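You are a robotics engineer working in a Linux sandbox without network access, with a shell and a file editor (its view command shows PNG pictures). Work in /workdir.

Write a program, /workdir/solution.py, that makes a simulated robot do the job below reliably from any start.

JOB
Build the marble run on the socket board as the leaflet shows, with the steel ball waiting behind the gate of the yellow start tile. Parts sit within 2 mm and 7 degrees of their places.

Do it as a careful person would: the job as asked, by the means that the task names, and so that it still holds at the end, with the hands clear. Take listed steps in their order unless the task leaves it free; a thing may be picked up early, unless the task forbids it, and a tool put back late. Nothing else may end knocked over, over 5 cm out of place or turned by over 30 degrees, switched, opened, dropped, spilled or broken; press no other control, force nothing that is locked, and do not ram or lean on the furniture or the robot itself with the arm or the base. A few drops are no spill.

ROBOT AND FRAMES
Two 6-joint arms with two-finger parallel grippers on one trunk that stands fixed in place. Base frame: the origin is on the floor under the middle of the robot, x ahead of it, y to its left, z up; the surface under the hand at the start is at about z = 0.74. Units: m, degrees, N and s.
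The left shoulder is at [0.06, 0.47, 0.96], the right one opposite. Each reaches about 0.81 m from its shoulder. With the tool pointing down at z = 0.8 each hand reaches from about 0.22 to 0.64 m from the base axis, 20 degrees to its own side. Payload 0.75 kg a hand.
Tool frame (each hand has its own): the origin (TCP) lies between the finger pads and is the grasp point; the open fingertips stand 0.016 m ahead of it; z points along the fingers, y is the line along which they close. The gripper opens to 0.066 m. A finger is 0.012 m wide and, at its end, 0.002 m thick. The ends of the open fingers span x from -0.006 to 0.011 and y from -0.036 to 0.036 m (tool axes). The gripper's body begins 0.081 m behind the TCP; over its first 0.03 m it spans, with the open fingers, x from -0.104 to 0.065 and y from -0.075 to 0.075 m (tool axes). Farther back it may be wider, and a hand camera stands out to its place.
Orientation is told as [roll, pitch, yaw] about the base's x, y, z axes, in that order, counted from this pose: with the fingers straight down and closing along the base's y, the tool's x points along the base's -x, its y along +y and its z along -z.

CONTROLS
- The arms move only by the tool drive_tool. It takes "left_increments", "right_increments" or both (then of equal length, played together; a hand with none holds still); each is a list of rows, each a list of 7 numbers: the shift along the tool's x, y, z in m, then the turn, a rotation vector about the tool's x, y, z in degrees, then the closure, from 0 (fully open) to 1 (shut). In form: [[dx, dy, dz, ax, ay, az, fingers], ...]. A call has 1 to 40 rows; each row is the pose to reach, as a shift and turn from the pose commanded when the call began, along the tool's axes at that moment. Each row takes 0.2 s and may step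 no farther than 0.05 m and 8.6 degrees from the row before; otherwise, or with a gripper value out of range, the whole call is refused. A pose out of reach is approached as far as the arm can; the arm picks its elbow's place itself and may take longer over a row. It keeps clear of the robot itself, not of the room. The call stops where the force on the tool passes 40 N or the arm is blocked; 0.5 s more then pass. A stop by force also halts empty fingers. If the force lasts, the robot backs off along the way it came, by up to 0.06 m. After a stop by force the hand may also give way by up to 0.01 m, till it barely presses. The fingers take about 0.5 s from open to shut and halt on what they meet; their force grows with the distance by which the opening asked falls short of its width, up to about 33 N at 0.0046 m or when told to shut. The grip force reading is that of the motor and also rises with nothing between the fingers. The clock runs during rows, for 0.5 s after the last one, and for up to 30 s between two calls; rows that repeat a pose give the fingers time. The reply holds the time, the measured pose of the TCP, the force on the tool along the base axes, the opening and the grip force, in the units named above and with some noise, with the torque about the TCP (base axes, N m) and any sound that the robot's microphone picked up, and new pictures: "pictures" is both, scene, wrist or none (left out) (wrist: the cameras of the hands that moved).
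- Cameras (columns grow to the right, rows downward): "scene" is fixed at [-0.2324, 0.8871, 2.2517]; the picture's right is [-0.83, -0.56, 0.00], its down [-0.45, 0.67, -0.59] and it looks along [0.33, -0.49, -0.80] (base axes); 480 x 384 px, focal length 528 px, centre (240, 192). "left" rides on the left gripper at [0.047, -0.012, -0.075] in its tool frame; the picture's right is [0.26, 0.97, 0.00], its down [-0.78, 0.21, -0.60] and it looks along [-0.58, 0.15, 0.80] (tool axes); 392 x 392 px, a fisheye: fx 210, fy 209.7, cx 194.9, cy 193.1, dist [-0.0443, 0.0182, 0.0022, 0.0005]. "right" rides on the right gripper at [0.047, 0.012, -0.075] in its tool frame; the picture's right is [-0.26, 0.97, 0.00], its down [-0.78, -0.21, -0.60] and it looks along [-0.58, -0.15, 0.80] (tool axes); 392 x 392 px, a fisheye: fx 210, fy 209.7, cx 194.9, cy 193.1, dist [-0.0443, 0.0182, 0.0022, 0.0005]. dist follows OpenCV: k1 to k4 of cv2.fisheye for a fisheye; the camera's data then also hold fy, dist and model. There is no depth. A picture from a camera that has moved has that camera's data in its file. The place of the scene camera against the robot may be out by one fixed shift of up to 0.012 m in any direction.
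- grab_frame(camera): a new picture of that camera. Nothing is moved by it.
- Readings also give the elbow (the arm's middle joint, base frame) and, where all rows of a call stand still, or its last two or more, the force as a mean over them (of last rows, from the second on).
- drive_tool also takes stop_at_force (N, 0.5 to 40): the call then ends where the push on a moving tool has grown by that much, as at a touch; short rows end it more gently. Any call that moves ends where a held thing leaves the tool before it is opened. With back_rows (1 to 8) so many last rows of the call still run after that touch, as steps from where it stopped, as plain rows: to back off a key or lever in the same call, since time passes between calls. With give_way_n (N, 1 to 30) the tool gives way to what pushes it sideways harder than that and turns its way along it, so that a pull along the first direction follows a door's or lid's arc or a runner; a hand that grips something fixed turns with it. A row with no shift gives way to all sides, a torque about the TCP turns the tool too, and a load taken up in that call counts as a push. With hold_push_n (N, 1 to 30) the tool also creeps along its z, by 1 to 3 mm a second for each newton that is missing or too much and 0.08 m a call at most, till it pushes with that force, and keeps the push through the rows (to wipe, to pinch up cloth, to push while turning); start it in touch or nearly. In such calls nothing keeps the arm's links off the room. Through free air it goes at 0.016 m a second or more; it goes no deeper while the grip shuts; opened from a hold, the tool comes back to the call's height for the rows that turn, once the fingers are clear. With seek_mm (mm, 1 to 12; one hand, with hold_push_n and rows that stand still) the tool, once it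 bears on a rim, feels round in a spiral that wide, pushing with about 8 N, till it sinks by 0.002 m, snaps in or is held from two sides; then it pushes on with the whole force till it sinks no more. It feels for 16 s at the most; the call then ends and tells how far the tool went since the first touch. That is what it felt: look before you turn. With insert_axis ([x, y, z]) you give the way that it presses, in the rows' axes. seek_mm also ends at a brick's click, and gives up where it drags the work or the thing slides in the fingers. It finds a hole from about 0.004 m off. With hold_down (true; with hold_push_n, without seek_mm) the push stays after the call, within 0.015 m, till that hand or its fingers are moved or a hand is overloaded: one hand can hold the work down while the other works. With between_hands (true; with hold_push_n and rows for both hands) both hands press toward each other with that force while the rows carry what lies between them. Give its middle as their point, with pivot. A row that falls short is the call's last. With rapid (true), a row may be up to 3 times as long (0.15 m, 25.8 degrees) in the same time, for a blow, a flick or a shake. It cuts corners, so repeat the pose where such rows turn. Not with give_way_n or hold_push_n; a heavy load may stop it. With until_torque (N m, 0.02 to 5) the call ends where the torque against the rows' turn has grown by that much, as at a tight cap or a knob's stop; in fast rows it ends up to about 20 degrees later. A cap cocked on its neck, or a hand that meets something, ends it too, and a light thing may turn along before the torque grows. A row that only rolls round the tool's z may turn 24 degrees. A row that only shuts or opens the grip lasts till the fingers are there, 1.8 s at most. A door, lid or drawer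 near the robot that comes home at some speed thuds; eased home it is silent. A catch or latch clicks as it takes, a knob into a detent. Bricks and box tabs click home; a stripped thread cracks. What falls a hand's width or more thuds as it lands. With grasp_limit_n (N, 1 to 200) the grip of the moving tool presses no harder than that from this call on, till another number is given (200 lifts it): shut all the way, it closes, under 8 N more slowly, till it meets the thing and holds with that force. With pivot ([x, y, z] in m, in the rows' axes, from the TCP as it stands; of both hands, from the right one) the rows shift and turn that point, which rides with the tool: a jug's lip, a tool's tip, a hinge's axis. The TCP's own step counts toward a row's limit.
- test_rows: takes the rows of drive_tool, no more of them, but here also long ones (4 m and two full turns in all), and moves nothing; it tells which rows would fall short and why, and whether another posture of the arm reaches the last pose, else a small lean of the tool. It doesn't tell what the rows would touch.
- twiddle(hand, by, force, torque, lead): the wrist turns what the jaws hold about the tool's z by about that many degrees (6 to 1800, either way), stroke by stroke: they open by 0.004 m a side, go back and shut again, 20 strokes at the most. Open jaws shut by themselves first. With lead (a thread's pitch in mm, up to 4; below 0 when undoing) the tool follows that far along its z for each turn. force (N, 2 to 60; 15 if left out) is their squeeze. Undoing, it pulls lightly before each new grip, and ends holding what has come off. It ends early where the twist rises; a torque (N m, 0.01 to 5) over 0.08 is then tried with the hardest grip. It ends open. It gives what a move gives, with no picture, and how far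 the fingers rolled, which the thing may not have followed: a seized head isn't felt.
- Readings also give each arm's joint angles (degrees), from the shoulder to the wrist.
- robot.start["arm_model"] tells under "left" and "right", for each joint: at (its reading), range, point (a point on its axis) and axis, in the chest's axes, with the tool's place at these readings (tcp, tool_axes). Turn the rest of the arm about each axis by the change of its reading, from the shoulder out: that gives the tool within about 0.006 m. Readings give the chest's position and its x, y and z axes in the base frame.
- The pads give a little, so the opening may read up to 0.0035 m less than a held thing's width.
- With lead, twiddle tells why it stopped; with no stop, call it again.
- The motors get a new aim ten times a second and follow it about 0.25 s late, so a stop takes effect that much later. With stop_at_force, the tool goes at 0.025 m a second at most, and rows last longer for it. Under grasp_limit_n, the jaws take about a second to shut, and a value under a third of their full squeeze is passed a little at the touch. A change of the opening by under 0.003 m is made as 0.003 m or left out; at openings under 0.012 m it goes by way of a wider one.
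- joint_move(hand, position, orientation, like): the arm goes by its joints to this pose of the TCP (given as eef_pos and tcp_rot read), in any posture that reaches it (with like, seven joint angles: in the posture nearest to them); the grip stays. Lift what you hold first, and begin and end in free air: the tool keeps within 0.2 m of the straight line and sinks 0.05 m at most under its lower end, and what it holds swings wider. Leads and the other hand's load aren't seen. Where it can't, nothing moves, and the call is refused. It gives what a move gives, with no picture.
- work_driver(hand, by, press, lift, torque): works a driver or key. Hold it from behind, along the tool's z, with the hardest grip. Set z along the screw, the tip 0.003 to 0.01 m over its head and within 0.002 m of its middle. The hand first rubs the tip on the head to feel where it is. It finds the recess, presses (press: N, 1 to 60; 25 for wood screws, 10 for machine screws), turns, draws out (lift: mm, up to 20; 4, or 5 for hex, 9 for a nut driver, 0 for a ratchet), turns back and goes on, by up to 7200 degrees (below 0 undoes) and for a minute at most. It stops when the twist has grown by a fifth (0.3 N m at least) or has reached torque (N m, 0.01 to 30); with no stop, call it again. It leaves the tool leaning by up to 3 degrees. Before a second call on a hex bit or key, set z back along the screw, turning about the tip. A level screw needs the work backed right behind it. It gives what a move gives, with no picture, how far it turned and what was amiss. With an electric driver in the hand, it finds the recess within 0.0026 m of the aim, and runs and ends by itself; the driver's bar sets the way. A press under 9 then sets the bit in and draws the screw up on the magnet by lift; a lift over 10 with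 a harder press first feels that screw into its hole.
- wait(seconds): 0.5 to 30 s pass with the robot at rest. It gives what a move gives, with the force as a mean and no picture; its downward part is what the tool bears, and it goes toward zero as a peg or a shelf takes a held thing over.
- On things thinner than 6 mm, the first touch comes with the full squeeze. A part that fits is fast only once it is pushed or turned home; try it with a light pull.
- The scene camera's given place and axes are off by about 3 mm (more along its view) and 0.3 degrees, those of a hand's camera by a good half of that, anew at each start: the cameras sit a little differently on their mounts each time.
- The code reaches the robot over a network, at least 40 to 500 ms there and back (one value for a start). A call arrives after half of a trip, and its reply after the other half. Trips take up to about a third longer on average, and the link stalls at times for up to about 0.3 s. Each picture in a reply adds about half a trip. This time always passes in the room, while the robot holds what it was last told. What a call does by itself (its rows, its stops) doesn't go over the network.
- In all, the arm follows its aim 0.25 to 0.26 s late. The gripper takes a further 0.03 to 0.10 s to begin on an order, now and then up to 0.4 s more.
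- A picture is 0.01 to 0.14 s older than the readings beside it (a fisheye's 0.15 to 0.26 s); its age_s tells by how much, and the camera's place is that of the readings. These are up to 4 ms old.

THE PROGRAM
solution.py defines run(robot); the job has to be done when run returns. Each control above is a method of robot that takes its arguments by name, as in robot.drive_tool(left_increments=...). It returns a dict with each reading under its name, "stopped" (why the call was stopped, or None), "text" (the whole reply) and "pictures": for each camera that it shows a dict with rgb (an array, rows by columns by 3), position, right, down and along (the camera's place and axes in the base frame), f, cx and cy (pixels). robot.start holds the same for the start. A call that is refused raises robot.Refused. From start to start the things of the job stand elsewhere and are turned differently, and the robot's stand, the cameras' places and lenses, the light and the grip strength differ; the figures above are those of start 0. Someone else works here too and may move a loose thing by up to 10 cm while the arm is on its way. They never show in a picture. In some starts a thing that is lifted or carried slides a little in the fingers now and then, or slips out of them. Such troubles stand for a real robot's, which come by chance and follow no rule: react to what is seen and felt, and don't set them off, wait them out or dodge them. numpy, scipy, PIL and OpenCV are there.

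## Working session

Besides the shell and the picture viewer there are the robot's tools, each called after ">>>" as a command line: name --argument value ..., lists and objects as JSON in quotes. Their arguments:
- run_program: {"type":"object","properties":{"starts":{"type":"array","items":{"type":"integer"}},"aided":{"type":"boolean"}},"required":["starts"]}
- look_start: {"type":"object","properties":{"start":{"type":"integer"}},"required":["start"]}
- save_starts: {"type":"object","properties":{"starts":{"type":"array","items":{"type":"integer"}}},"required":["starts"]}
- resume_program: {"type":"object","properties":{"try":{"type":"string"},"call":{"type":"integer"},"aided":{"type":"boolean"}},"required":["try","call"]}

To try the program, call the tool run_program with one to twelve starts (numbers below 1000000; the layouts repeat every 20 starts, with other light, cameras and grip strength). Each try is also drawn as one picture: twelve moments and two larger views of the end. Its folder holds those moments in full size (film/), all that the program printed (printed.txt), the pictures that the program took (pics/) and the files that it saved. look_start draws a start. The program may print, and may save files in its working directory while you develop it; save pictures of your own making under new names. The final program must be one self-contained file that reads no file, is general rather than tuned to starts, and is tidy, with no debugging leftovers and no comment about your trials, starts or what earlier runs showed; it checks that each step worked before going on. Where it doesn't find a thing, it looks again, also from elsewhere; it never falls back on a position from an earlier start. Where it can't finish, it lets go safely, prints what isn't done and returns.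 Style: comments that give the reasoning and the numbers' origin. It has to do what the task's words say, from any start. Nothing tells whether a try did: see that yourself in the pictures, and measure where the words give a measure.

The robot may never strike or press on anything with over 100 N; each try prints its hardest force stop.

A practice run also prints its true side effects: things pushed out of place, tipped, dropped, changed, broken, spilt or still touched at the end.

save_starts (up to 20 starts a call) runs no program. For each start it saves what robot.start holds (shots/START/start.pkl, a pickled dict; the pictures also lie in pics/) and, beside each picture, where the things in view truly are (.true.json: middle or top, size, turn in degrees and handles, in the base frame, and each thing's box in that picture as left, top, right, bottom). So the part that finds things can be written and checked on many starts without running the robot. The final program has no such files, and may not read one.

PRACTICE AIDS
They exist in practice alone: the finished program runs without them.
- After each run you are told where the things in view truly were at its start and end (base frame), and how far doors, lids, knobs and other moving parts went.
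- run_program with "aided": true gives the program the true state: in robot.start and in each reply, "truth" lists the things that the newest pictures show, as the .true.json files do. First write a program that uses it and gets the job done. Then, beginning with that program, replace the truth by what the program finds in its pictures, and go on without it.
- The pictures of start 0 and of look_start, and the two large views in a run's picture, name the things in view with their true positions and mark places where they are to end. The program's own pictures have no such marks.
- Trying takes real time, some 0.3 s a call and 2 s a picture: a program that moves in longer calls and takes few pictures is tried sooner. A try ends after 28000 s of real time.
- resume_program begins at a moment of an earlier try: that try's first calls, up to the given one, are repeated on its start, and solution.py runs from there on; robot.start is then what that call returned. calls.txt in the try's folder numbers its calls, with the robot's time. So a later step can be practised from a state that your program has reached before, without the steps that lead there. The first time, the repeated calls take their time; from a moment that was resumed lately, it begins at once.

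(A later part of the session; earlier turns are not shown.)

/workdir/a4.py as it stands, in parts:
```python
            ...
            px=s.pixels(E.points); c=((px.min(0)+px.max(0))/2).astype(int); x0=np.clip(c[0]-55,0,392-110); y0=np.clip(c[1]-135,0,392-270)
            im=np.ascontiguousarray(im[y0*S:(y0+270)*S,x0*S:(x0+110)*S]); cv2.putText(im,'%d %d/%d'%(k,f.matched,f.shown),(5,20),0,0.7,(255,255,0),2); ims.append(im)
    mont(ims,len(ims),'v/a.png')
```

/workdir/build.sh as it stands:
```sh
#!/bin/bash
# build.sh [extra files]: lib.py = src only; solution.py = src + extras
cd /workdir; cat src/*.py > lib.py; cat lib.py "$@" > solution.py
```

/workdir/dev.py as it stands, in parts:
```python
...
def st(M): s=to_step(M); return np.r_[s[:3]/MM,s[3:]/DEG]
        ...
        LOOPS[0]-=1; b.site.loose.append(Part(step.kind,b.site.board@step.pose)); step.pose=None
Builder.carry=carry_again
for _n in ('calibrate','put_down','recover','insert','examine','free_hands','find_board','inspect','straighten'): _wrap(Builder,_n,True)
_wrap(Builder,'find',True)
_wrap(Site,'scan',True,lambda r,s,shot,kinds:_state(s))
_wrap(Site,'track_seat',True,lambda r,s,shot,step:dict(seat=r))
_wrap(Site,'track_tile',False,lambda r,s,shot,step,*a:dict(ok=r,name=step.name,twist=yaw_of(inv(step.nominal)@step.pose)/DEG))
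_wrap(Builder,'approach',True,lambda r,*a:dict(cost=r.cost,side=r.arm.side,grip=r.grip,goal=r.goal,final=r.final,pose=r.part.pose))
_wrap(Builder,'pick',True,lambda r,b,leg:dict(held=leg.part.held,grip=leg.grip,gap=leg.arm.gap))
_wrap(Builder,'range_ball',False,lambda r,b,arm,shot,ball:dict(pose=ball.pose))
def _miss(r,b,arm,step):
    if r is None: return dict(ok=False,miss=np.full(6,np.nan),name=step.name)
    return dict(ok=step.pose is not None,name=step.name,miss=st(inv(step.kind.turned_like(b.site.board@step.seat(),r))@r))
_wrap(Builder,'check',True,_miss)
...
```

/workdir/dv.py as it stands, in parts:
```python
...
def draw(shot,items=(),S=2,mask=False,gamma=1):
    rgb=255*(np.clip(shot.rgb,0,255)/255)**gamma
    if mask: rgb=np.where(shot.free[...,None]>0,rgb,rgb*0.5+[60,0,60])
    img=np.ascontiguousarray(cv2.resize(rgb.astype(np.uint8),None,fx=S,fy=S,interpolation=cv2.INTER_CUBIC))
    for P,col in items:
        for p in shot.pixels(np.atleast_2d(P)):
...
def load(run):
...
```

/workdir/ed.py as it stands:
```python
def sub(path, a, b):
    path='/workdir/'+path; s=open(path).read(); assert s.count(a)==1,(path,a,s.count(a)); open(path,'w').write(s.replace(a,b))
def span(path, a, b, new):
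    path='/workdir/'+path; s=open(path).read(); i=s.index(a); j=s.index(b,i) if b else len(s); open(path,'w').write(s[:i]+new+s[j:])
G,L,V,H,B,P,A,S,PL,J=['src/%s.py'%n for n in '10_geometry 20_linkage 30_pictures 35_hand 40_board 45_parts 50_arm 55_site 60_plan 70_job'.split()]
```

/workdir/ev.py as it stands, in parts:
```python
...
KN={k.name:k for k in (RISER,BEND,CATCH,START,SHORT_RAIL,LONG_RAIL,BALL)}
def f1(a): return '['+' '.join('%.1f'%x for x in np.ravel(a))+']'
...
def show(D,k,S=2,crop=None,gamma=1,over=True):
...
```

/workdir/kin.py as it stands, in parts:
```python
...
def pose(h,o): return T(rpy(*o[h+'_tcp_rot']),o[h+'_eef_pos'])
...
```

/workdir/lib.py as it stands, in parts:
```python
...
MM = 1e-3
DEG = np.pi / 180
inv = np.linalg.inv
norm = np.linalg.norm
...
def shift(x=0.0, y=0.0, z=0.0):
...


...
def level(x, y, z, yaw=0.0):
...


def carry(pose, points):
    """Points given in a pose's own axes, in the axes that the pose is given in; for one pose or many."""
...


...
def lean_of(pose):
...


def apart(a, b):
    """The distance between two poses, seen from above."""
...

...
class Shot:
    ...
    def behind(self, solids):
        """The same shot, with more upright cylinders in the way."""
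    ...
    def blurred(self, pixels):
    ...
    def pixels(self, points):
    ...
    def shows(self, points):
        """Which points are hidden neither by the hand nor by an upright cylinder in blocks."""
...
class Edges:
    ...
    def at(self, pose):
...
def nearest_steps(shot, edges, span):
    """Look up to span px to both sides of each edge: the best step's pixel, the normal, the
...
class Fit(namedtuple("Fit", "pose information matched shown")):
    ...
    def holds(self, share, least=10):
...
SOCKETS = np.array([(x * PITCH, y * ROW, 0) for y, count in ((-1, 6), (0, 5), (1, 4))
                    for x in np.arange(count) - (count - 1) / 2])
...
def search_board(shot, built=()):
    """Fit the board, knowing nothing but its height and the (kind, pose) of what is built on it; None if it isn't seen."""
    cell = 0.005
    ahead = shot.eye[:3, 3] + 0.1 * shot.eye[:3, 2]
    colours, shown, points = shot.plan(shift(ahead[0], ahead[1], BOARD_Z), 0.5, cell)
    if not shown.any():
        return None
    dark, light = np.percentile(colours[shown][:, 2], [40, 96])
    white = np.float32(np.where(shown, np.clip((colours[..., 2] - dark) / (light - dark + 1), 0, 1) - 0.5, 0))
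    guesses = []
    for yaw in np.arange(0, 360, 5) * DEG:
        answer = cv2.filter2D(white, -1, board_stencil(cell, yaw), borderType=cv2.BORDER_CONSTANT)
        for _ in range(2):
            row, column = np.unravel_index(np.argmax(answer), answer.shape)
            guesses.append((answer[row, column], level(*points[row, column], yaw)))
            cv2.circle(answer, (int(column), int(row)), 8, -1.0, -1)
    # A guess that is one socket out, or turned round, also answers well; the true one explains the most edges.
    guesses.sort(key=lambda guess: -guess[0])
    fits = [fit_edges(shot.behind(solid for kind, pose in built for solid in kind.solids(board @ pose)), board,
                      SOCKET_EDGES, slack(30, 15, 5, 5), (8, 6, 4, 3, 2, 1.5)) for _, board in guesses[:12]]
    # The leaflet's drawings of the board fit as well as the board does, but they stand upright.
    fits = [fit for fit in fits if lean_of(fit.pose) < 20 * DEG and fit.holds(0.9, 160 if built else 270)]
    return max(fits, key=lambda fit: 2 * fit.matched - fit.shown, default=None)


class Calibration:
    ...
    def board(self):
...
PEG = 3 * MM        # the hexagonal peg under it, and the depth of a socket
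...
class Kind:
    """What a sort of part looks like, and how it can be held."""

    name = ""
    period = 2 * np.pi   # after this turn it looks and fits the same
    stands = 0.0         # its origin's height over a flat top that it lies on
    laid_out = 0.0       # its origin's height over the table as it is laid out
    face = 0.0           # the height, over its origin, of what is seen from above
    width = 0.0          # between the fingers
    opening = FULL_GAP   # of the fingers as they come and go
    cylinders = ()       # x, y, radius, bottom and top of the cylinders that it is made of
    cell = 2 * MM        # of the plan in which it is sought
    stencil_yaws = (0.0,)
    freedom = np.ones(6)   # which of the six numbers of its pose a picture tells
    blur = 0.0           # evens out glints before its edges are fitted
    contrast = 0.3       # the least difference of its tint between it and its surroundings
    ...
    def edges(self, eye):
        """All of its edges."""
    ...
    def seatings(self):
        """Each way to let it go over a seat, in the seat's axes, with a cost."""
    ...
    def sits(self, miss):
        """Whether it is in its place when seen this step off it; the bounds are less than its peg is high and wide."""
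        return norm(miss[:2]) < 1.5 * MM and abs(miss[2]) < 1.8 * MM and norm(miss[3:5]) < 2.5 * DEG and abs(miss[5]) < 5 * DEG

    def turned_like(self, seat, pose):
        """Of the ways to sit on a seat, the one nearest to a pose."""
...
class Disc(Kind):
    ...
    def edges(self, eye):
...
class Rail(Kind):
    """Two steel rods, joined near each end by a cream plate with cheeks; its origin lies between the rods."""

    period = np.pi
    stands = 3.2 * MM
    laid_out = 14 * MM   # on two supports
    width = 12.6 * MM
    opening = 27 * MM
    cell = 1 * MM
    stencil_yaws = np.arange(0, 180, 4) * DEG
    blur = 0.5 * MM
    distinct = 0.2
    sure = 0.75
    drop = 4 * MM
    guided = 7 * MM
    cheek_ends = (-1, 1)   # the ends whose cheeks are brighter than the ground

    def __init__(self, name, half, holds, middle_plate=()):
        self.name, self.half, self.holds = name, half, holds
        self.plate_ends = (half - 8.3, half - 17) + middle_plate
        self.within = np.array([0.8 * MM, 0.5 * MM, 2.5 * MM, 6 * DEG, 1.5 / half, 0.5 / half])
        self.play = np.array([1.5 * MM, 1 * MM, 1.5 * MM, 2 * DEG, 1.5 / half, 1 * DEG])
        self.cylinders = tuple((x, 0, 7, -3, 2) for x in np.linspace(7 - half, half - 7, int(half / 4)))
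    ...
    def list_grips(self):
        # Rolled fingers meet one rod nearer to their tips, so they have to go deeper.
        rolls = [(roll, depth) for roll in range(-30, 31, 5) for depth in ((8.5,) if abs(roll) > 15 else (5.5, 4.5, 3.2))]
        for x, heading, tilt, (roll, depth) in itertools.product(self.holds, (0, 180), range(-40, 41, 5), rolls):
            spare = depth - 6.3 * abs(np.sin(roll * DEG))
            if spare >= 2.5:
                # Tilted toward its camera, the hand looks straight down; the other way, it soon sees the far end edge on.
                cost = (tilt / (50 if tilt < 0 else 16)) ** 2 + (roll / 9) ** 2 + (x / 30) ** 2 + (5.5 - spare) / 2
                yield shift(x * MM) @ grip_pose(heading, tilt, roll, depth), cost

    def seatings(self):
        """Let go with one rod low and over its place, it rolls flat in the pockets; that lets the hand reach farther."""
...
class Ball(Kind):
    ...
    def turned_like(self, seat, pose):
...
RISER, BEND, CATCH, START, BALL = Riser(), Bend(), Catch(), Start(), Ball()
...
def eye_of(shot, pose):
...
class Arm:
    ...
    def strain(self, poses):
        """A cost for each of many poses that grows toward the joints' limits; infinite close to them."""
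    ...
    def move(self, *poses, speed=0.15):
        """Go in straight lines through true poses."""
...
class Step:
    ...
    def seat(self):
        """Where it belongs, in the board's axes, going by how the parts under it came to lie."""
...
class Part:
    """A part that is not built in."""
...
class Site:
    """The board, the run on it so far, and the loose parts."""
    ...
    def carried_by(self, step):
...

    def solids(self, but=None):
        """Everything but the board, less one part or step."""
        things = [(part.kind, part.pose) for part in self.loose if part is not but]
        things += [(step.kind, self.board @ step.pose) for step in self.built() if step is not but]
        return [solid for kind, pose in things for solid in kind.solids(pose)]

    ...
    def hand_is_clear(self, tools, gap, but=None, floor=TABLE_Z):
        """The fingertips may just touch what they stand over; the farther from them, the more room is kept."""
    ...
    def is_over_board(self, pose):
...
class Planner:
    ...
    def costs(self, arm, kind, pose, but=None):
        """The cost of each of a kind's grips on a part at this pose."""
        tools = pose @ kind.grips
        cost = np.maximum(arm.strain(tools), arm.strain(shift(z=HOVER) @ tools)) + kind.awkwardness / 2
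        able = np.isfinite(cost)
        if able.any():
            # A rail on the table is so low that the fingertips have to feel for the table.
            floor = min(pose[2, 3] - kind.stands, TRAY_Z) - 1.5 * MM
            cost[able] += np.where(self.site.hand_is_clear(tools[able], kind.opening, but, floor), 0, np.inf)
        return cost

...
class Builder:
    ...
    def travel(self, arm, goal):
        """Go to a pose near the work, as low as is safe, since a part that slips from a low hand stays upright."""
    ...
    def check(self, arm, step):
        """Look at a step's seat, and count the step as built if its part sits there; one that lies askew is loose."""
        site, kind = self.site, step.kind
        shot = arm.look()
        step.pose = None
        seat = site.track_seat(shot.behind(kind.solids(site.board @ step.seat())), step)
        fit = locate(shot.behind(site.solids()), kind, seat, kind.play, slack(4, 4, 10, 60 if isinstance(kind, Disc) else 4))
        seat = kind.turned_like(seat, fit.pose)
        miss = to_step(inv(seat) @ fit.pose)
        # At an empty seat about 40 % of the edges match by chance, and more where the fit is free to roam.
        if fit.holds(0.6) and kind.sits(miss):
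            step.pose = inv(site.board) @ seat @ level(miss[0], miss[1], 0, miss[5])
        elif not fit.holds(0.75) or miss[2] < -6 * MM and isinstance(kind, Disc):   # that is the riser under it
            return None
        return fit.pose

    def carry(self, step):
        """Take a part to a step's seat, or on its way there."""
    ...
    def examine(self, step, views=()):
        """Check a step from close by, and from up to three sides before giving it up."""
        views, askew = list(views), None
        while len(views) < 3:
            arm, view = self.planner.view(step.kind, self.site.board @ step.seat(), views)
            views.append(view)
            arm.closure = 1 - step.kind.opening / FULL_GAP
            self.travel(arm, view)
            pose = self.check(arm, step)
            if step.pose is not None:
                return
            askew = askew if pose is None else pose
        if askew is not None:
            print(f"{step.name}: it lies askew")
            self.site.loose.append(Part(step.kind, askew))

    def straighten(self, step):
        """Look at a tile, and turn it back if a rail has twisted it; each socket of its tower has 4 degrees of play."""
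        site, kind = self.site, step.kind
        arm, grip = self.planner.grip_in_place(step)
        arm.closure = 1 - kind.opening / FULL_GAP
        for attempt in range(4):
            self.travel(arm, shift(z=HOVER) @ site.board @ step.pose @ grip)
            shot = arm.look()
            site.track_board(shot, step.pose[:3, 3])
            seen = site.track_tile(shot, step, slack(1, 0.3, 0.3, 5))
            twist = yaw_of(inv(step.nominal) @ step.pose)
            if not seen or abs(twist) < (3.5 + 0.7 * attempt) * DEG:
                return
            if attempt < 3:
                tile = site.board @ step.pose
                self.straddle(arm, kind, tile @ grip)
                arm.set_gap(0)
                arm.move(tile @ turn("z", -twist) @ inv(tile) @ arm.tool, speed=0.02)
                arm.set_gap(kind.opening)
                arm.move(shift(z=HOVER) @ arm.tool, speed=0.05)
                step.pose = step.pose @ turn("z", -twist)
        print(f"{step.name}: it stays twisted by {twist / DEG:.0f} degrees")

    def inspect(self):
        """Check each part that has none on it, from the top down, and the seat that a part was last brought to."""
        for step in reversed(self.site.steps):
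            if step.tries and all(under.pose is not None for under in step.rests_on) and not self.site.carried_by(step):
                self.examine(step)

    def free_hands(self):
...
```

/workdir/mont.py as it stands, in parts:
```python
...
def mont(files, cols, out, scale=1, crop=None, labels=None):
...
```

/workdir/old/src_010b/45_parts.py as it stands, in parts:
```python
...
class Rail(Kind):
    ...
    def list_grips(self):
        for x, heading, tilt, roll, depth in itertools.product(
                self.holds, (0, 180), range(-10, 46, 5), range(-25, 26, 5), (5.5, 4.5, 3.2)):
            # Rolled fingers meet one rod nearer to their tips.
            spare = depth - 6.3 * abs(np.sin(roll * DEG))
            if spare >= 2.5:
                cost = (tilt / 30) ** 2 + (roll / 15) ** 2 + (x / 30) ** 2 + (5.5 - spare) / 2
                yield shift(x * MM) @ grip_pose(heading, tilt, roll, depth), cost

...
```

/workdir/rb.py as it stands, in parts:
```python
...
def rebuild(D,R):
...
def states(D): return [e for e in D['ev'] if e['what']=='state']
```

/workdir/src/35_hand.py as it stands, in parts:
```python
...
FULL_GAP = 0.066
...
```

```bash
cd /workdir; export OMP_NUM_THREADS=1 OPENBLAS_NUM_THREADS=1; cat > /tmp/e.py <<'E'
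from ed import *
span(P,'''        # Rolled fingers meet one rod nearer to their tips, so''','''            if spare >= 2.5:''','''        for x, heading, tilt, roll, depth in itertools.product(
                self.holds, (0, 180), range(-40, 41, 5), range(-15, 16, 5), (5.5, 4.5, 3.2)):
            # Rolled fingers meet one rod nearer to their tips.
            spare = depth - 6.3 * abs(np.sin(roll * DEG))
''')
E
python3 /tmp/e.py; ./build.sh dev.py; python3 ev.py 017_start63 'ball|recover' | cut -c1-1500; python3 - <<'E'
from rb import *
D=load('017_start63')
for e in D['ev']:
    if 'ball' in e['step'] and e['what'] in('approach','range_ball'): print(e['what'],e['n'],f1(e['pose'][:3,3]*1e3),f1(e['goal'][:3,3]*1e3) if 'goal' in e else '')
    if e['what']=='state' and 'ball' in e['step']: print('state',e['n'],[(n,f1(p[:3,3]*1e3)) for n,p in e['loose']])
R=[e for e in states(D) if 'ball' in e['step']][1]; b=rebuild(D,R); S=b.site; P=b.planner
print(f1(st(S.board)))
ball=S.loose[0]; seat=S.board@S.steps[-1].seat()
for arm in b.arms:
    c=P.costs(arm,BALL,ball.pose,ball); tools=ball.pose@BALL.grips
    g=np.array([P.costs(arm,BALL,shift(z=BALL.drop)@seat@w,ball) for w,_ in BALL.seatings()])
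    print(arm.side,'at ball',c.min(),np.isfinite(c).sum(),'reach',np.isfinite(arm.strain(tools)).sum(),'goal',g.min(),'both',(g.min(0)+c).min())
for s in carry(S.board,SOCKETS-(0,0,PEG)):
    p=level(s[0],s[1],s[2]+BALL.stands); print(f1(s*1e3),[ '%.1f'%(P.costs(a,BALL,p,ball)).min() for a in b.arms],'%.1f'%(P.costs(b.arms[1],BALL,p,ball)+g.min(0)).min())
E
```

```text
== the ball behind the gate t=823: #121 appr 17/24 [0.6 3.4 -0.0 -0.0 0.0 -0.0]; #122 appr 24/24 [-1.8 0.2 0.0 -0.0 -0.0 -0.0]; 
  LEG R30 relay c7.7 n=455; gap 10.9 held[0.5 0.1 -0.2 -0.0 -0.1 0.0]
   #125 appr 22/24 [-0.4 -0.0 0.0 -0.0 -0.0 -0.0]; #126 appr 24/24 [-0.4 -0.4 0.0 0.0 -0.0 -0.0]; TROUBLE(n=474) no arm can take the steel ball to its place; 
== recover474 t=880: B 474/495; B 219/232; #128 trac 63/63 [0.1 0.0 0.0 -0.0 0.1 0.0]; #128 trac 46/54 [-0.1 -0.0 0.0 0.0 -0.0 -0.2]; #128 chec 51/68 [0.3 0.2 0.6 1.0 0.6 -0.2]; CHECK True [0.3 0.2 0.6 1.0 0.6 -0.2] B 142/148; #129 trac 32/35 [-0.0 -0.1 0.1 -0.0 0.0 0.3]; #129 trac 45/45 [0.1 -0.1 0.1 -0.0 0.0 0.1]; #129 chec 45/73 [-1.7 -1.1 1.7 -3.0 0.5 -0.6]; CHECK False [nan nan nan nan nan nan] B 170/187; #130 trac 62/70 [0.1 -0.0 0.1 -0.0 -0.0 0.1]; #130 trac 18/18 [-0.1 0.3 -0.0 -0.0 -0.0 0.4]; #130 chec 76/95 [-0.2 -0.1 0.6 0.1 -0.1 -0.3]; CHECK True [-0.2 -0.1 0.6 0.1 -0.1 -0.3] B 246/254; #131 trac 46/46 [0.0 0.0 0.0 -0.0 -0.0 -0.0]; #131 trac 57/58 [0.0 -0.0 -0.1 -0.0 -0.0 -0.1]; #131 chec 50/60 [1.1 -0.1 1.5 0.9 -0.7 -0.1]; CHECK True [1.1 -0.1 1.5 0.9 -0.7 -0.1] 
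== the ball behind the gate t=917: TROUBLE(n=513) no arm can take the steel ball to its place; 
== recover513 t=970: B 475/496; B 218/231; #143 trac 63/63 [0.1 0.0 0.0 -0.0 0.1 -0.0]; #143 trac 48/54 [-0.1 -0.0 0.0 0.0 -0.0 -0.0]; #143 chec 51/68 [0.0 0.1 1.1 -0.4 0.7 -0.1]; CHECK True [0.0 0.1 1.1 -0.4 0.7 -0.1] B 169/180; #144 trac 33/35 [-0.1 -0.0 0.1 -0.0 0.0 0.3]; #144 trac 43/44 [0.0 -0.0 0.0 -0.0 0.0 0.3]; #144 chec 46/71 [-1.5 -0.8 1.5 -3.4 0.6 -0.2]; CHECK True [-1.5 -0.8 1.5 -3.4 0.6 -0.2] B 243/249; #145 trac 44/44 [-0.0 0.0 0.0 -0.0 -0.0 -0.4]; #145 trac 57/57 [0.0 -0.0 -0.1 -0.0 -0.0 0.0]; #145 chec 46/57 [0.6 -0.1 1.0 -0.8 -0.3 -0.2]; CHECK True [0.6 -0.1 1.0 -0.8 -0.3 -0.2] 
== the ball behind the gate t=995: TROUBLE(n=535) no arm can take the steel ball to its place; 
== recover535 t=1018: B 326/338; B 220/231; #151 trac 65/66 [0.0 0.0 0.0 -0.0 0.1 -0.0]; #151 trac 51/56 [-0.1 0.0 0.0 -0.0 -0.0 -0.1]; #151 chec 54/68 [0.3 0.3 0.6 1.1 0.2 0.1]; CHECK True [0.3 0.3 0.6 1.1 0.2 0.1] B 123/127; #152 trac 32/35 [-0.1 0.0 0.1 -0.1 0.0 0.1]; #152 trac 43/44 [-0.1 0.2 -0.1 -0.0 0.0 0.3]; #152 chec 52/73 [-1.3 -0.9 1.3 -3.0 0.7 -0.3]; CHECK True [-1.3 -0.9 1.3 -3.0 0.7 -0.3] B 236/250; #153 trac 42/43 [0.0 -0.1 0.1 -0.0 -0.0 0.0]; #153 trac 56/58 [0.0 -0.0 -0.1 -0.0 -0.0 0.1]; #153 chec 50/60 [1.0 -0.2 1.5 -0.7 -0.7 -0.1]; CHECK True [1.0 -0.2 1.5 -0.7 -0.7 -0.1] 
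== the ball behind the gate t=1047: TROUBLE(n=573) no arm can take the steel ball to its place;
state 447 [('steel ball', '[442.0 -244.7 757.0]')]
range_ball 455 [441.3 -240.9 758.2] 
approach 455 [441.3 -240.9 758.2] [499.2 23.4 760.9]
state 466 [('steel ball', '[498.0 23.1 760.9]')]
range_ball 474 [498.5 22.5 760.0] 
state 490 []
state 526 []
state 550 []
[558.2 108.9 757.6 0.1 -0.2 -94.7]
right at ball 1.1125289905794729 38 reach 75 goal inf both inf
left at ball 0.7956616133183048 68 reach 136 goal 0.0 both 1.5178838355405273
[518.6 262.6 754.2] ['inf', 'inf'] inf
[513.8 202.8 754.3] ['inf', '0.5'] 1.0
[508.9 143.0 754.4] ['inf', '0.5'] 1.0
[504.0 83.2 754.5] ['2.8', '0.6'] 1.1
[499.2 23.4 754.6] ['1.1', '0.8'] 1.5
[494.3 -36.4 754.7] ['inf', 'inf'] inf
[568.0 228.5 754.5] ['inf', 'inf'] inf
[563.1 168.7 754.5] ['inf', '0.6'] 1.1
[558.3 108.9 754.6] ['inf', '0.7'] 1.4
[553.4 49.1 754.7] ['3.3', '1.0'] 1.9
[548.5 -10.7 754.8] ['inf', 'inf'] inf
[617.3 194.4 754.7] ['inf', 'inf'] inf
[612.5 134.6 754.7] ['inf', 'inf'] inf
[607.6 74.8 754.8] ['inf', 'inf'] inf
[602.7 15.0 754.9] ['inf', 'inf'] inf
```

```bash
cd /workdir; export OMP_NUM_THREADS=1 OPENBLAS_NUM_THREADS=1; python3 - <<'E'
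from rb import *
import lib
D=load('017_start61')
ks=[i for i,s in enumerate(D['shots']) if s['tag'][1]=='find_board' and 'recover' in s['tag'][0]]
print(ks)
R=[e for e in D['ev'] if e['what']=='track_board'][-1]; b=Site(R['board']); built=[(x.kind,R['built'][x.name]) for x in b.steps if x.name in R['built']]
print(list(R['built']))
_f=lib.fit_edges
for k in ks[2:7]:
    s=mk(D['shots'][k]); out=[]
    def fe(*a,**kw):
        f=_f(*a,**kw); out.append(f); return f
    lib.fit_edges=fe; lib.search_board(s,built)
    out.sort(key=lambda f:-(2*f.matched-f.shown)); print(k,[(f.matched,f.shown,f1(st(inv(R['board'])@f.pose)[[0,1,5]])) for f in out[:12:2]])
mont([show(D,k,2,over=False) for k in ks[2:4]],2,'v/a.png')
E
```

```text
[100, 112, 142, 143, 144, 145, 146, 147, 148, 149, 150, 151, 152, 153, 154, 155, 156, 157]
['riser 1 of tower 2', 'riser 2 of tower 2', 'riser 1 of tower 1', 'riser 2 of tower 1', 'riser 3 of tower 1', 'riser 4 of tower 1', 'the yellow start tile of tower 1', 'the orange catch tile of tower 4']
142 [(297, 360, '[0.1 -0.4 0.0]'), (300, 372, '[0.1 -0.4 0.0]'), (267, 330, '[0.1 -0.3 -180.0]'), (270, 360, '[30.1 -52.3 -180.0]'), (269, 367, '[60.1 -0.4 -0.0]'), (224, 330, '[0.1 -0.3 120.0]')]
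143 [(212, 269, '[0.5 -1.2 0.1]'), (238, 325, '[60.5 -1.1 0.1]'), (190, 259, '[0.5 -1.1 -180.0]'), (219, 326, '[60.5 -1.0 -179.9]'), (214, 320, '[0.6 -1.3 -60.0]'), (204, 312, '[0.5 -1.2 120.0]')]
144 [(305, 360, '[-0.3 -0.4 -0.0]'), (306, 385, '[-0.2 -0.5 -0.0]'), (277, 363, '[-0.3 -0.4 180.0]'), (256, 331, '[-30.4 -52.3 -180.0]'), (256, 358, '[29.7 -52.4 180.0]'), (201, 282, '[-0.3 -0.4 120.0]')]
145 [(314, 381, '[1.0 -0.4 -0.1]'), (306, 373, '[0.9 -0.5 -0.0]'), (279, 368, '[1.0 -0.4 180.0]'), (273, 362, '[30.9 -52.4 179.9]'), (269, 360, '[-59.0 -0.2 -0.1]'), (245, 360, '[1.0 -0.4 119.9]')]
146 [(279, 341, '[-0.0 -0.7 -0.1]'), (283, 356, '[0.0 -0.7 -0.1]'), (249, 313, '[0.0 -0.7 179.9]'), (257, 351, '[29.9 -52.7 179.9]'), (226, 301, '[-60.0 -0.6 -0.1]'), (250, 367, '[60.0 -0.8 -0.1]')]
```

View /workdir/v/a.png

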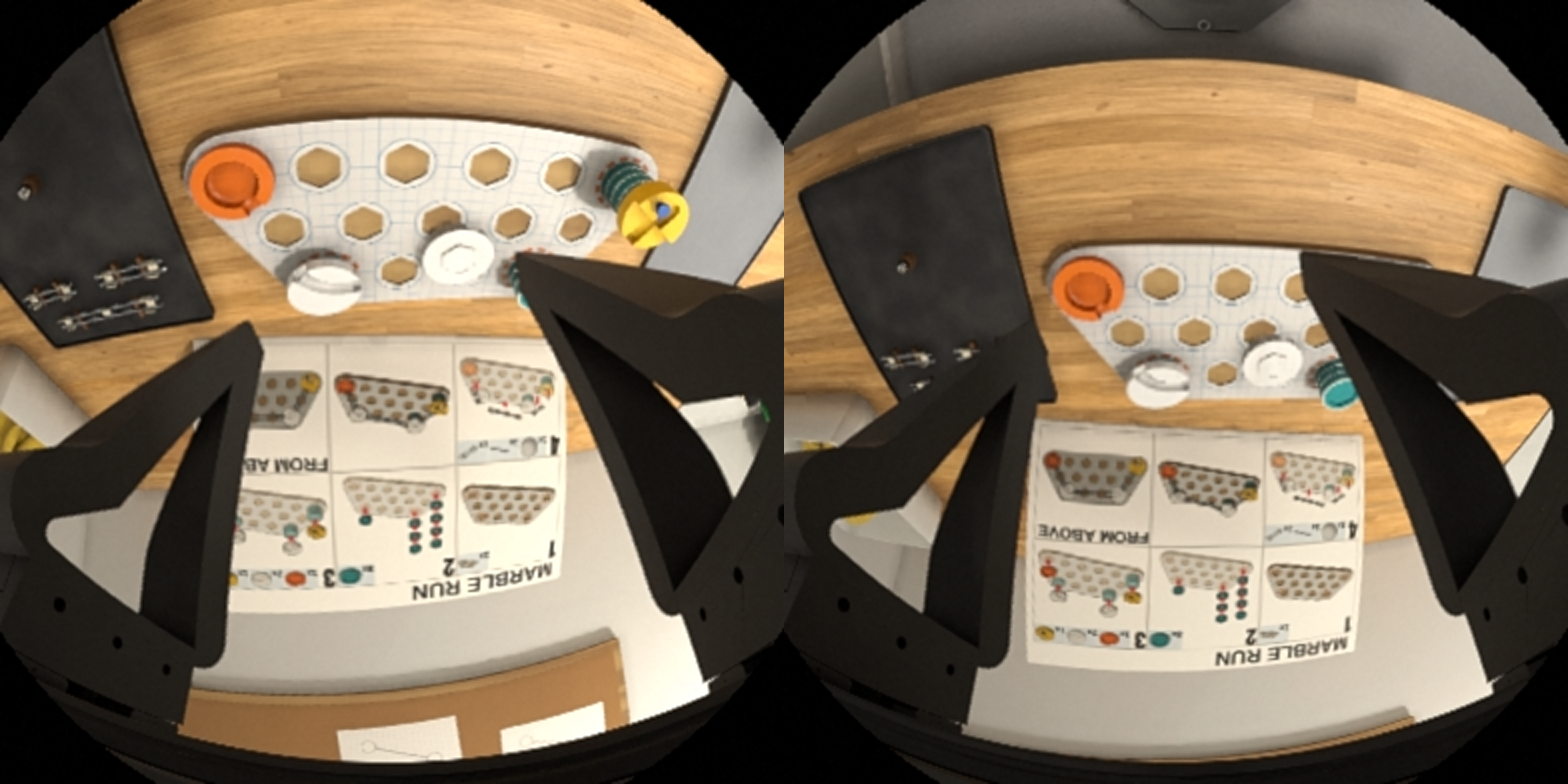

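```bash
cd /workdir; export OMP_NUM_THREADS=1 OPENBLAS_NUM_THREADS=1; cat > /tmp/e.py <<'E'
from ed import *
sub(B,'''    fits = [fit for fit in fits if lean_of(fit.pose) < 20 * DEG and fit.holds(0.9, 160 if built else 270)]
''','''    # Later on, parts that have gone astray may hide some sockets.
    fits = [fit for fit in fits if lean_of(fit.pose) < 20 * DEG and fit.holds(*((0.77, 180) if built else (0.9, 270)))]
''')
sub(P,'''        """Whether it is in its place when seen this step off it; the bounds are less than its peg is high and wide."""
        return norm(miss[:2]) < 1.5 * MM and abs(miss[2]) < 1.8 * MM and norm(miss[3:5]) < 2.5 * DEG and abs(miss[5]) < 5 * DEG
''','''        """Whether it is in its place when seen this step off it: a peg that has missed lies 3 mm high, or leans by 5 degrees."""
        return norm(miss[:2]) < 2.5 * MM and abs(miss[2]) < 1.8 * MM and norm(miss[3:5]) < 2.5 * DEG and abs(miss[5]) < 12 * DEG
''')
sub(P,'''    laid_out = 0.0       # its origin's height over the table as it is laid out
''','''    sinks = PEG          # how much lower it can lie on the board, in a socket
    laid_out = 0.0       # its origin's height over the table as it is laid out
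''')
sub(P,'''    stands = 3.2 * MM
''','''    stands = 3.2 * MM
    sinks = 0.0
''')
sub(P,'''    sure = 0.75
''','''    sure = 0.75
    likely = 0.6
''')
sub(PL,'''            cost[able] += np.where(self.site.hand_is_clear(tools[able], kind.opening, but, floor), 0, np.inf)
''','''            # What seems sunk into the board is seen too low.
            sunk = max(0, self.site.board[2, 3] + kind.stands - kind.sinks - pose[2, 3]) * self.site.is_over_board(pose)
            cost[able] += np.where(self.site.hand_is_clear(shift(z=sunk) @ tools[able], kind.opening, but, floor), 0, np.inf)
''')
sub(J,'''        """Look at a step's seat, and count the step as built if its part sits there; one that lies askew is loose."""''',
'''        """Look at a step's seat, and count the step as built if its part sits there; returns the part's fit, if it is seen."""''')
sub(J,'''        elif not fit.holds(0.75) or miss[2] < -6 * MM and isinstance(kind, Disc):   # that is the riser under it
            return None
        return fit.pose
''','''        elif not fit.holds(kind.likely + 0.05) or miss[2] < -6 * MM and isinstance(kind, Disc):   # the riser under it
            return None
        return fit
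''')
span(J,'''        views, askew = list(views), None''','''    def straighten(self''','''        views, askew = list(views), []
        while len(views) < 3:
            arm, view = self.planner.view(step.kind, self.site.board @ step.seat(), views)
            views.append(view)
            arm.closure = 1 - step.kind.opening / FULL_GAP
            self.travel(arm, view)
            fit = self.check(arm, step)
            if step.pose is not None:
                return
            askew += [fit] if fit else []
        if askew:
            print(f"{step.name}: it lies askew")
            self.site.loose.append(Part(step.kind, max(askew, key=lambda fit: 2 * fit.matched - fit.shown).pose))

''')
sub(J,'''        for step in reversed(self.site.steps):
            if step.tries and all(under.pose is not None for under in step.rests_on) and not self.site.carried_by(step):
                self.examine(step)
''','''        for step in reversed(self.site.steps):
            if step.tries and all(under.pose is not None for under in step.rests_on) and not self.site.is_covered(step):
                self.examine(step)
''')
sub(S,'''    def solids(self, but=None):''','''    def is_covered(self, step):
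        """Whether a part rests on a step, in its place or askew."""
        seat = self.board @ step.seat()
        lying = [part for part in self.loose if apart(part.pose, seat) < (part.kind.size + 30) * MM]
        return bool(self.carried_by(step) or isinstance(step.kind, Disc) and lying)

    def solids(self, but=None):''')
sub('dev.py','''    return dict(ok=step.pose is not None,name=step.name,miss=st(inv(step.kind.turned_like(b.site.board@step.seat(),r))@r))''','''    r=r.pose
    return dict(ok=step.pose is not None,name=step.name,miss=st(inv(step.kind.turned_like(b.site.board@step.seat(),r))@r))''')
sub('dev.py','''Builder.carry=carry_again
''','''Builder.carry=carry_again
SPOIL=[]
_let_go=Builder.let_go
def let_go(b,arm):
    if TAG[1]=='insert' and SPOIL:
        d=SPOIL.pop(0); arm.move(shift(z=6*MM)@arm.tool,speed=0.03); arm.move(shift(*np.array(d)*MM)@shift(z=-3*MM)@arm.tool,speed=0.03)
    _let_go(b,arm)
Builder.let_go=let_go
''')
E
python3 /tmp/e.py;  python3 res.py 017_start67 '2 to 3'; echo "ONLY[0]='2 to 3'; LOOPS[0]=3; MOST_REPEATS=2; SPOIL+=[(2.5,0,0),(-3,0,0),(0,4,0)]" >> resume.py; ./build.sh dev.py resume.py
```

```text
call 352 the rail from tower 2 to 3
```

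>>> resume_program --try "017_start67" --call 352

```text
start 67: the program ran to its end; ended at 741 s after 161 calls; force stops 0; side effects: none; picture: runs/021_start67/film.png
truly, at the start (base frame, m): socket board middle [0.505, 0.029, 0.748], turned -93.0 degrees; teal riser middle [0.352, 0.409, 0.75], turned -83.0 degrees; teal riser middle [0.352, 0.321, 0.75], turned -101.0 degrees; teal riser middle [0.424, 0.409, 0.75], turned -70.0 degrees; teal riser middle [0.424, 0.321, 0.75], turned -87.0 degrees; teal riser middle [0.496, 0.409, 0.75], turned -106.0 degrees; teal riser middle [0.496, 0.321, 0.75], turned -78.0 degrees; teal riser middle [0.561, 0.432, 0.75], turned 1.0 degrees; teal riser middle [0.568, 0.321, 0.75], turned -66.0 degrees; yellow start tile middle [0.342, -0.344, 0.754], turned -18.0 degrees; white bend tile middle [0.442, -0.242, 0.751], turned 72.0 degrees; white bend tile middle [0.44, -0.35, 0.751], turned 7.0 degrees; orange catch tile middle [0.348, -0.236, 0.751], turned -128.0 degrees; short track rail middle [0.51, -0.248, 0.754], turned -93.0 degrees; long track rail middle [0.553, -0.302, 0.754], turned -93.0 degrees; short track rail middle [0.504, -0.352, 0.754], turned -93.0 degrees
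truly, at the end (base frame, m): socket board middle [0.505, 0.029, 0.748], turned -93.0 degrees; teal riser middle [0.461, 0.182, 0.77], turned -94.0 degrees; teal riser middle [0.461, 0.182, 0.79], turned 146.0 degrees; teal riser middle [0.461, 0.182, 0.78], turned -94.0 degrees; teal riser middle [0.562, 0.116, 0.77], turned -94.0 degrees; teal riser middle [0.562, 0.116, 0.78], turned -95.0 degrees; teal riser middle [0.462, 0.182, 0.76], turned -94.0 degrees; teal riser middle [0.562, 0.116, 0.76], turned -94.0 degrees; yellow start tile middle [0.46, 0.182, 0.803], turned -34.0 degrees; white bend tile middle [0.551, -0.065, 0.77], turned 28.0 degrees; white bend tile middle [0.562, 0.117, 0.79], turned 84.0 degrees; orange catch tile middle [0.444, -0.118, 0.76], turned -154.0 degrees; short track rail middle [0.51, -0.248, 0.754], turned -93.0 degrees; long track rail middle [0.553, 0.023, 0.782], turned -91.0 degrees; short track rail middle [0.504, -0.352, 0.754], turned -93.0 degrees; steel ball middle [0.395, -0.293, 0.757], turned 87.0 degrees
Trouble: the long track rail is not seen in the fingers
Trouble: the long track rail is not seen in the fingers
Not done: the rail from tower 2 to 3; the rail from tower 3 to 4; the rail from tower 1 to 2; the ball behind the gate
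clock 741 calls 513 shots 32
```

```bash
cd /workdir; export OMP_NUM_THREADS=1 OPENBLAS_NUM_THREADS=1; python3 ev.py 021; python3 ev.py 021_start67 '2 to 3|recover' | sed 's/#[0-9]* trac [^;]*;//g; s/B [0-9/]*;//g; s/  */ /g' | cut -c1-1300
```

```text
021_start67 rail23:R25.TR25..X[-1.4 -0.1 1.2 0.9 -1.4 -0.1]L25..L23......T recover370:X[nan nan nan nan nan nan]X[nan nan nan nan nan nan]X[nan nan nan nan nan nan]

== the rail from tower 2 to 3 t=489: #0 appr 87/104 [0.2 0.4 -0.8 0.0 -0.2 0.4]; 
 LEG R25 final c2.0 n=361; #1 pick 58/90 [0.2 -0.0 3.4 3.7 0.1 0.4]; gap 11.1 held[0.6 -0.1 2.3 3.8 0.1 0.4]
 #2 inse 44/90 [0.1 -0.4 0.2 1.0 0.0 -0.0]; TROUBLE(n=370) the long track rail is not seen in the fingers; 
== recover370 t=522: #4 chec 26/64 [2.4 -0.3 -1.4 -0.1 -0.5 0.4]; CHECK False [nan nan nan nan nan nan] #5 chec 28/64 [0.5 0.2 2.0 0.1 -0.2 -0.2]; CHECK False [nan nan nan nan nan nan] #6 chec 28/78 [7.4 -3.1 3.7 6.8 3.4 0.5]; CHECK False [nan nan nan nan nan nan] #7 chec 87/95 [-1.8 0.3 0.1 0.4 0.4 -0.4]; CHECK True [-1.8 0.3 0.1 0.4 0.4 -0.4] #8 chec 75/78 [-0.1 -0.4 0.1 -0.8 0.1 -0.2]; CHECK True [-0.1 -0.4 0.1 -0.8 0.1 -0.2] #9 chec 81/84 [0.3 0.2 0.8 0.4 -0.3 0.5]; CHECK True [0.3 0.2 0.8 0.4 -0.3 0.5] #10 chec 83/85 [-0.2 -0.3 0.5 -0.1 -0.3 -0.5]; CHECK True [-0.2 -0.3 0.5 -0.1 -0.3 -0.5] 
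== the rail from tower 2 to 3 t=588: #13 appr 86/104 [-0.0 0.5 -0.6 0.0 0.2 0.2]; 
 LEG R25 final c2.1 n=416; LU1; #14 pick 75/94 [0.3 0.0 1.8 1.5 0.4 -0.3]; gap 11.9 held[-1.0 0.0 1.7 1.4 0.4 -0.3]
 #15 inse 56/92 [0.3 -0.2 0.6 2.6 1.1 -0.0]; LU1; #16 inse 61/91 [-0.0 -0.3 -0.2 0.7 -0.1 0.2]; #17 chec 76/96 [-1.4 -0.1 1.2 0.9 -1.4 -0.1]; CHECK False [-1.4 -0.1 1.2 0.9 -1.4 -0.1] #18 chec 63/96 [-1.2 -0.4 0.8 0.7 0.1 0.6]; CHECK True [-1.2 -0.4 0.8 0.7 0.1 0.6] #19 appr 73/96 [0.3 0.6 2.2 -0.1 0.1 -0.6]; 
 LEG L25 final c5.0 n=440; LU3; #20 pick 60/95 [0.2 0.5 -0.5 -0.0 0.3 0.8]; gap 11.9 held[0.7 0.8 -1.3 0.1 0.8 0.9]
 #21 inse 65/97 [0.0 0.3 0.4 0.7 -0.2 0.9]; LU1; #22 inse 64/97 [-0.1 0.3 -0.0 -0.2 0.1 0.8]; #23 chec 75/96 [0.4 -0.5 1.0 -2.0 0.5 0.2]; CHECK True [0.4 -0.5 1.0 -2.0 0.5 0.2] #24 appr 67/96 [-0.1 0.2 0.9 -0.1 0.2 -0.1]; 
 LEG L23 final c4.1 n=463; LU1; #25 pick 58/95 [1.7 0.1 -0.8 0.1 1.9 0.5]; gap 11.9 held[1.0 -0.1 0.4 0.3 1.8 0.5]
 #26 inse 54/93 [0.0 -0.2 1.7 0.1 1.6 0.4]; LU2; #27 inse 66/93 [-0.4 0.2 -0.5 -0.2 0.4 -0.2]; LU5; #28 inse 55/93 [0.1 0.0 -0.2 -0.2 0.2 -0.3]; LU1; #29 inse 65/91 [-0.4 -0.1 1.7 -1.0 1.4 -0.1]; LU8; #30 inse 56/91 [0.1 0.2 -0.1 -0.8 -0.0 -0.3]; LU6; #31 inse 50/91 [0.0 0.3 -0.4 -0.6 0.4 -0.3]; TROUBLE(n=506) the long track rail is not seen in the fingers;
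```

```bash
cd /workdir; export OMP_NUM_THREADS=1 OPENBLAS_NUM_THREADS=1; cat a5.py; cat > a7.py <<'E'
# a7.py RUN:k,k  rail fits with matched (green) and unmatched (red) points, cropped round the rail
from rb import *
ims=[]; S=int(sys.argv[1])
for a in sys.argv[2:]:
    D=load(a.split(':')[0])
    for k in map(int,a.split(':')[1].split(',')):
        e=[e for e in D['ev'] if e['shot']==k and e['what']=='locate' and 'rail' in e['kind']][-1]
        s=mk(D['shots'][k]).behind(e['blocks']); kind=KN[e['kind']]; P=e['fit'][0]; E=kind.edges(eye_of(s,P)).at(P); E=E[s.shows(E.points)]
        b=s.blurred(kind.blur*s.focal[0]/norm(eye_of(s,P))); found,nrm,h,_=nearest_steps(b,E,1.5); ok=(np.abs(((found-s.pixels(E.points))*nrm).sum(1))<0.8)&(h>3)
        im=draw(s,[(E.points[ok],(0,255,0)),(E.points[~ok],(255,0,0))],S); px=s.pixels(E.points); c=int(px[:,0].mean()); c=min(max(c,55),337)
        im=np.ascontiguousarray(im[:290*S,(c-55)*S:(c+55)*S]); cv2.putText(im,'%d %d/%d'%(k,e['fit'][2],e['fit'][3]),(5,20),0,0.7,(255,255,0),2); ims.append(im)
mont(ims,len(ims),'v/a.png')
E
python3 a7.py 4 021_start67:1,2,31,18
```

```text
# a5.py RUN:k,k ...: crops around the rail, with the logged fits (rail green, tiles and board red)
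from ev import *
ims=[]; S=int(sys.argv[1])
for a in sys.argv[2:]:
    D=load(a.split(':')[0])
    for k in map(int,a.split(':')[1].split(',')):
        s=mk(D['shots'][k]); items=[]
        for e in D['ev']:
            if e['shot']==k and e['what']=='locate':
                kind=KN[e['kind']]; P=e['fit'][0]; pts=carry(P,kind.edges(eye_of(s,P)).points); pts=pts[s.behind(e['blocks']).shows(pts)]
                items.append((pts,(0,255,0) if 'rail' in kind.name else (255,0,0)))
                if 'rail' in kind.name: px=s.pixels(pts)
            if e['shot']==k and e['what']=='track_board':
                pts=carry(e['board'],SOCKET_EDGES.points); items.append((pts[s.shows(pts)],(0,0,255)))
        im=draw(s,items,S,gamma=0.8)
        c=((px.min(0)+px.max(0))/2).astype(int); x0=np.clip(c[0]-65,0,392-130); y0=np.clip(c[1]-125,0,392-250)
        im=np.ascontiguousarray(im[y0*S:(y0+250)*S,x0*S:(x0+130)*S]); cv2.putText(im,'%d'%k,(5,20),0,0.7,(255,255,0),2); ims.append(im)
mont(ims,len(ims),'v/a.png')
```

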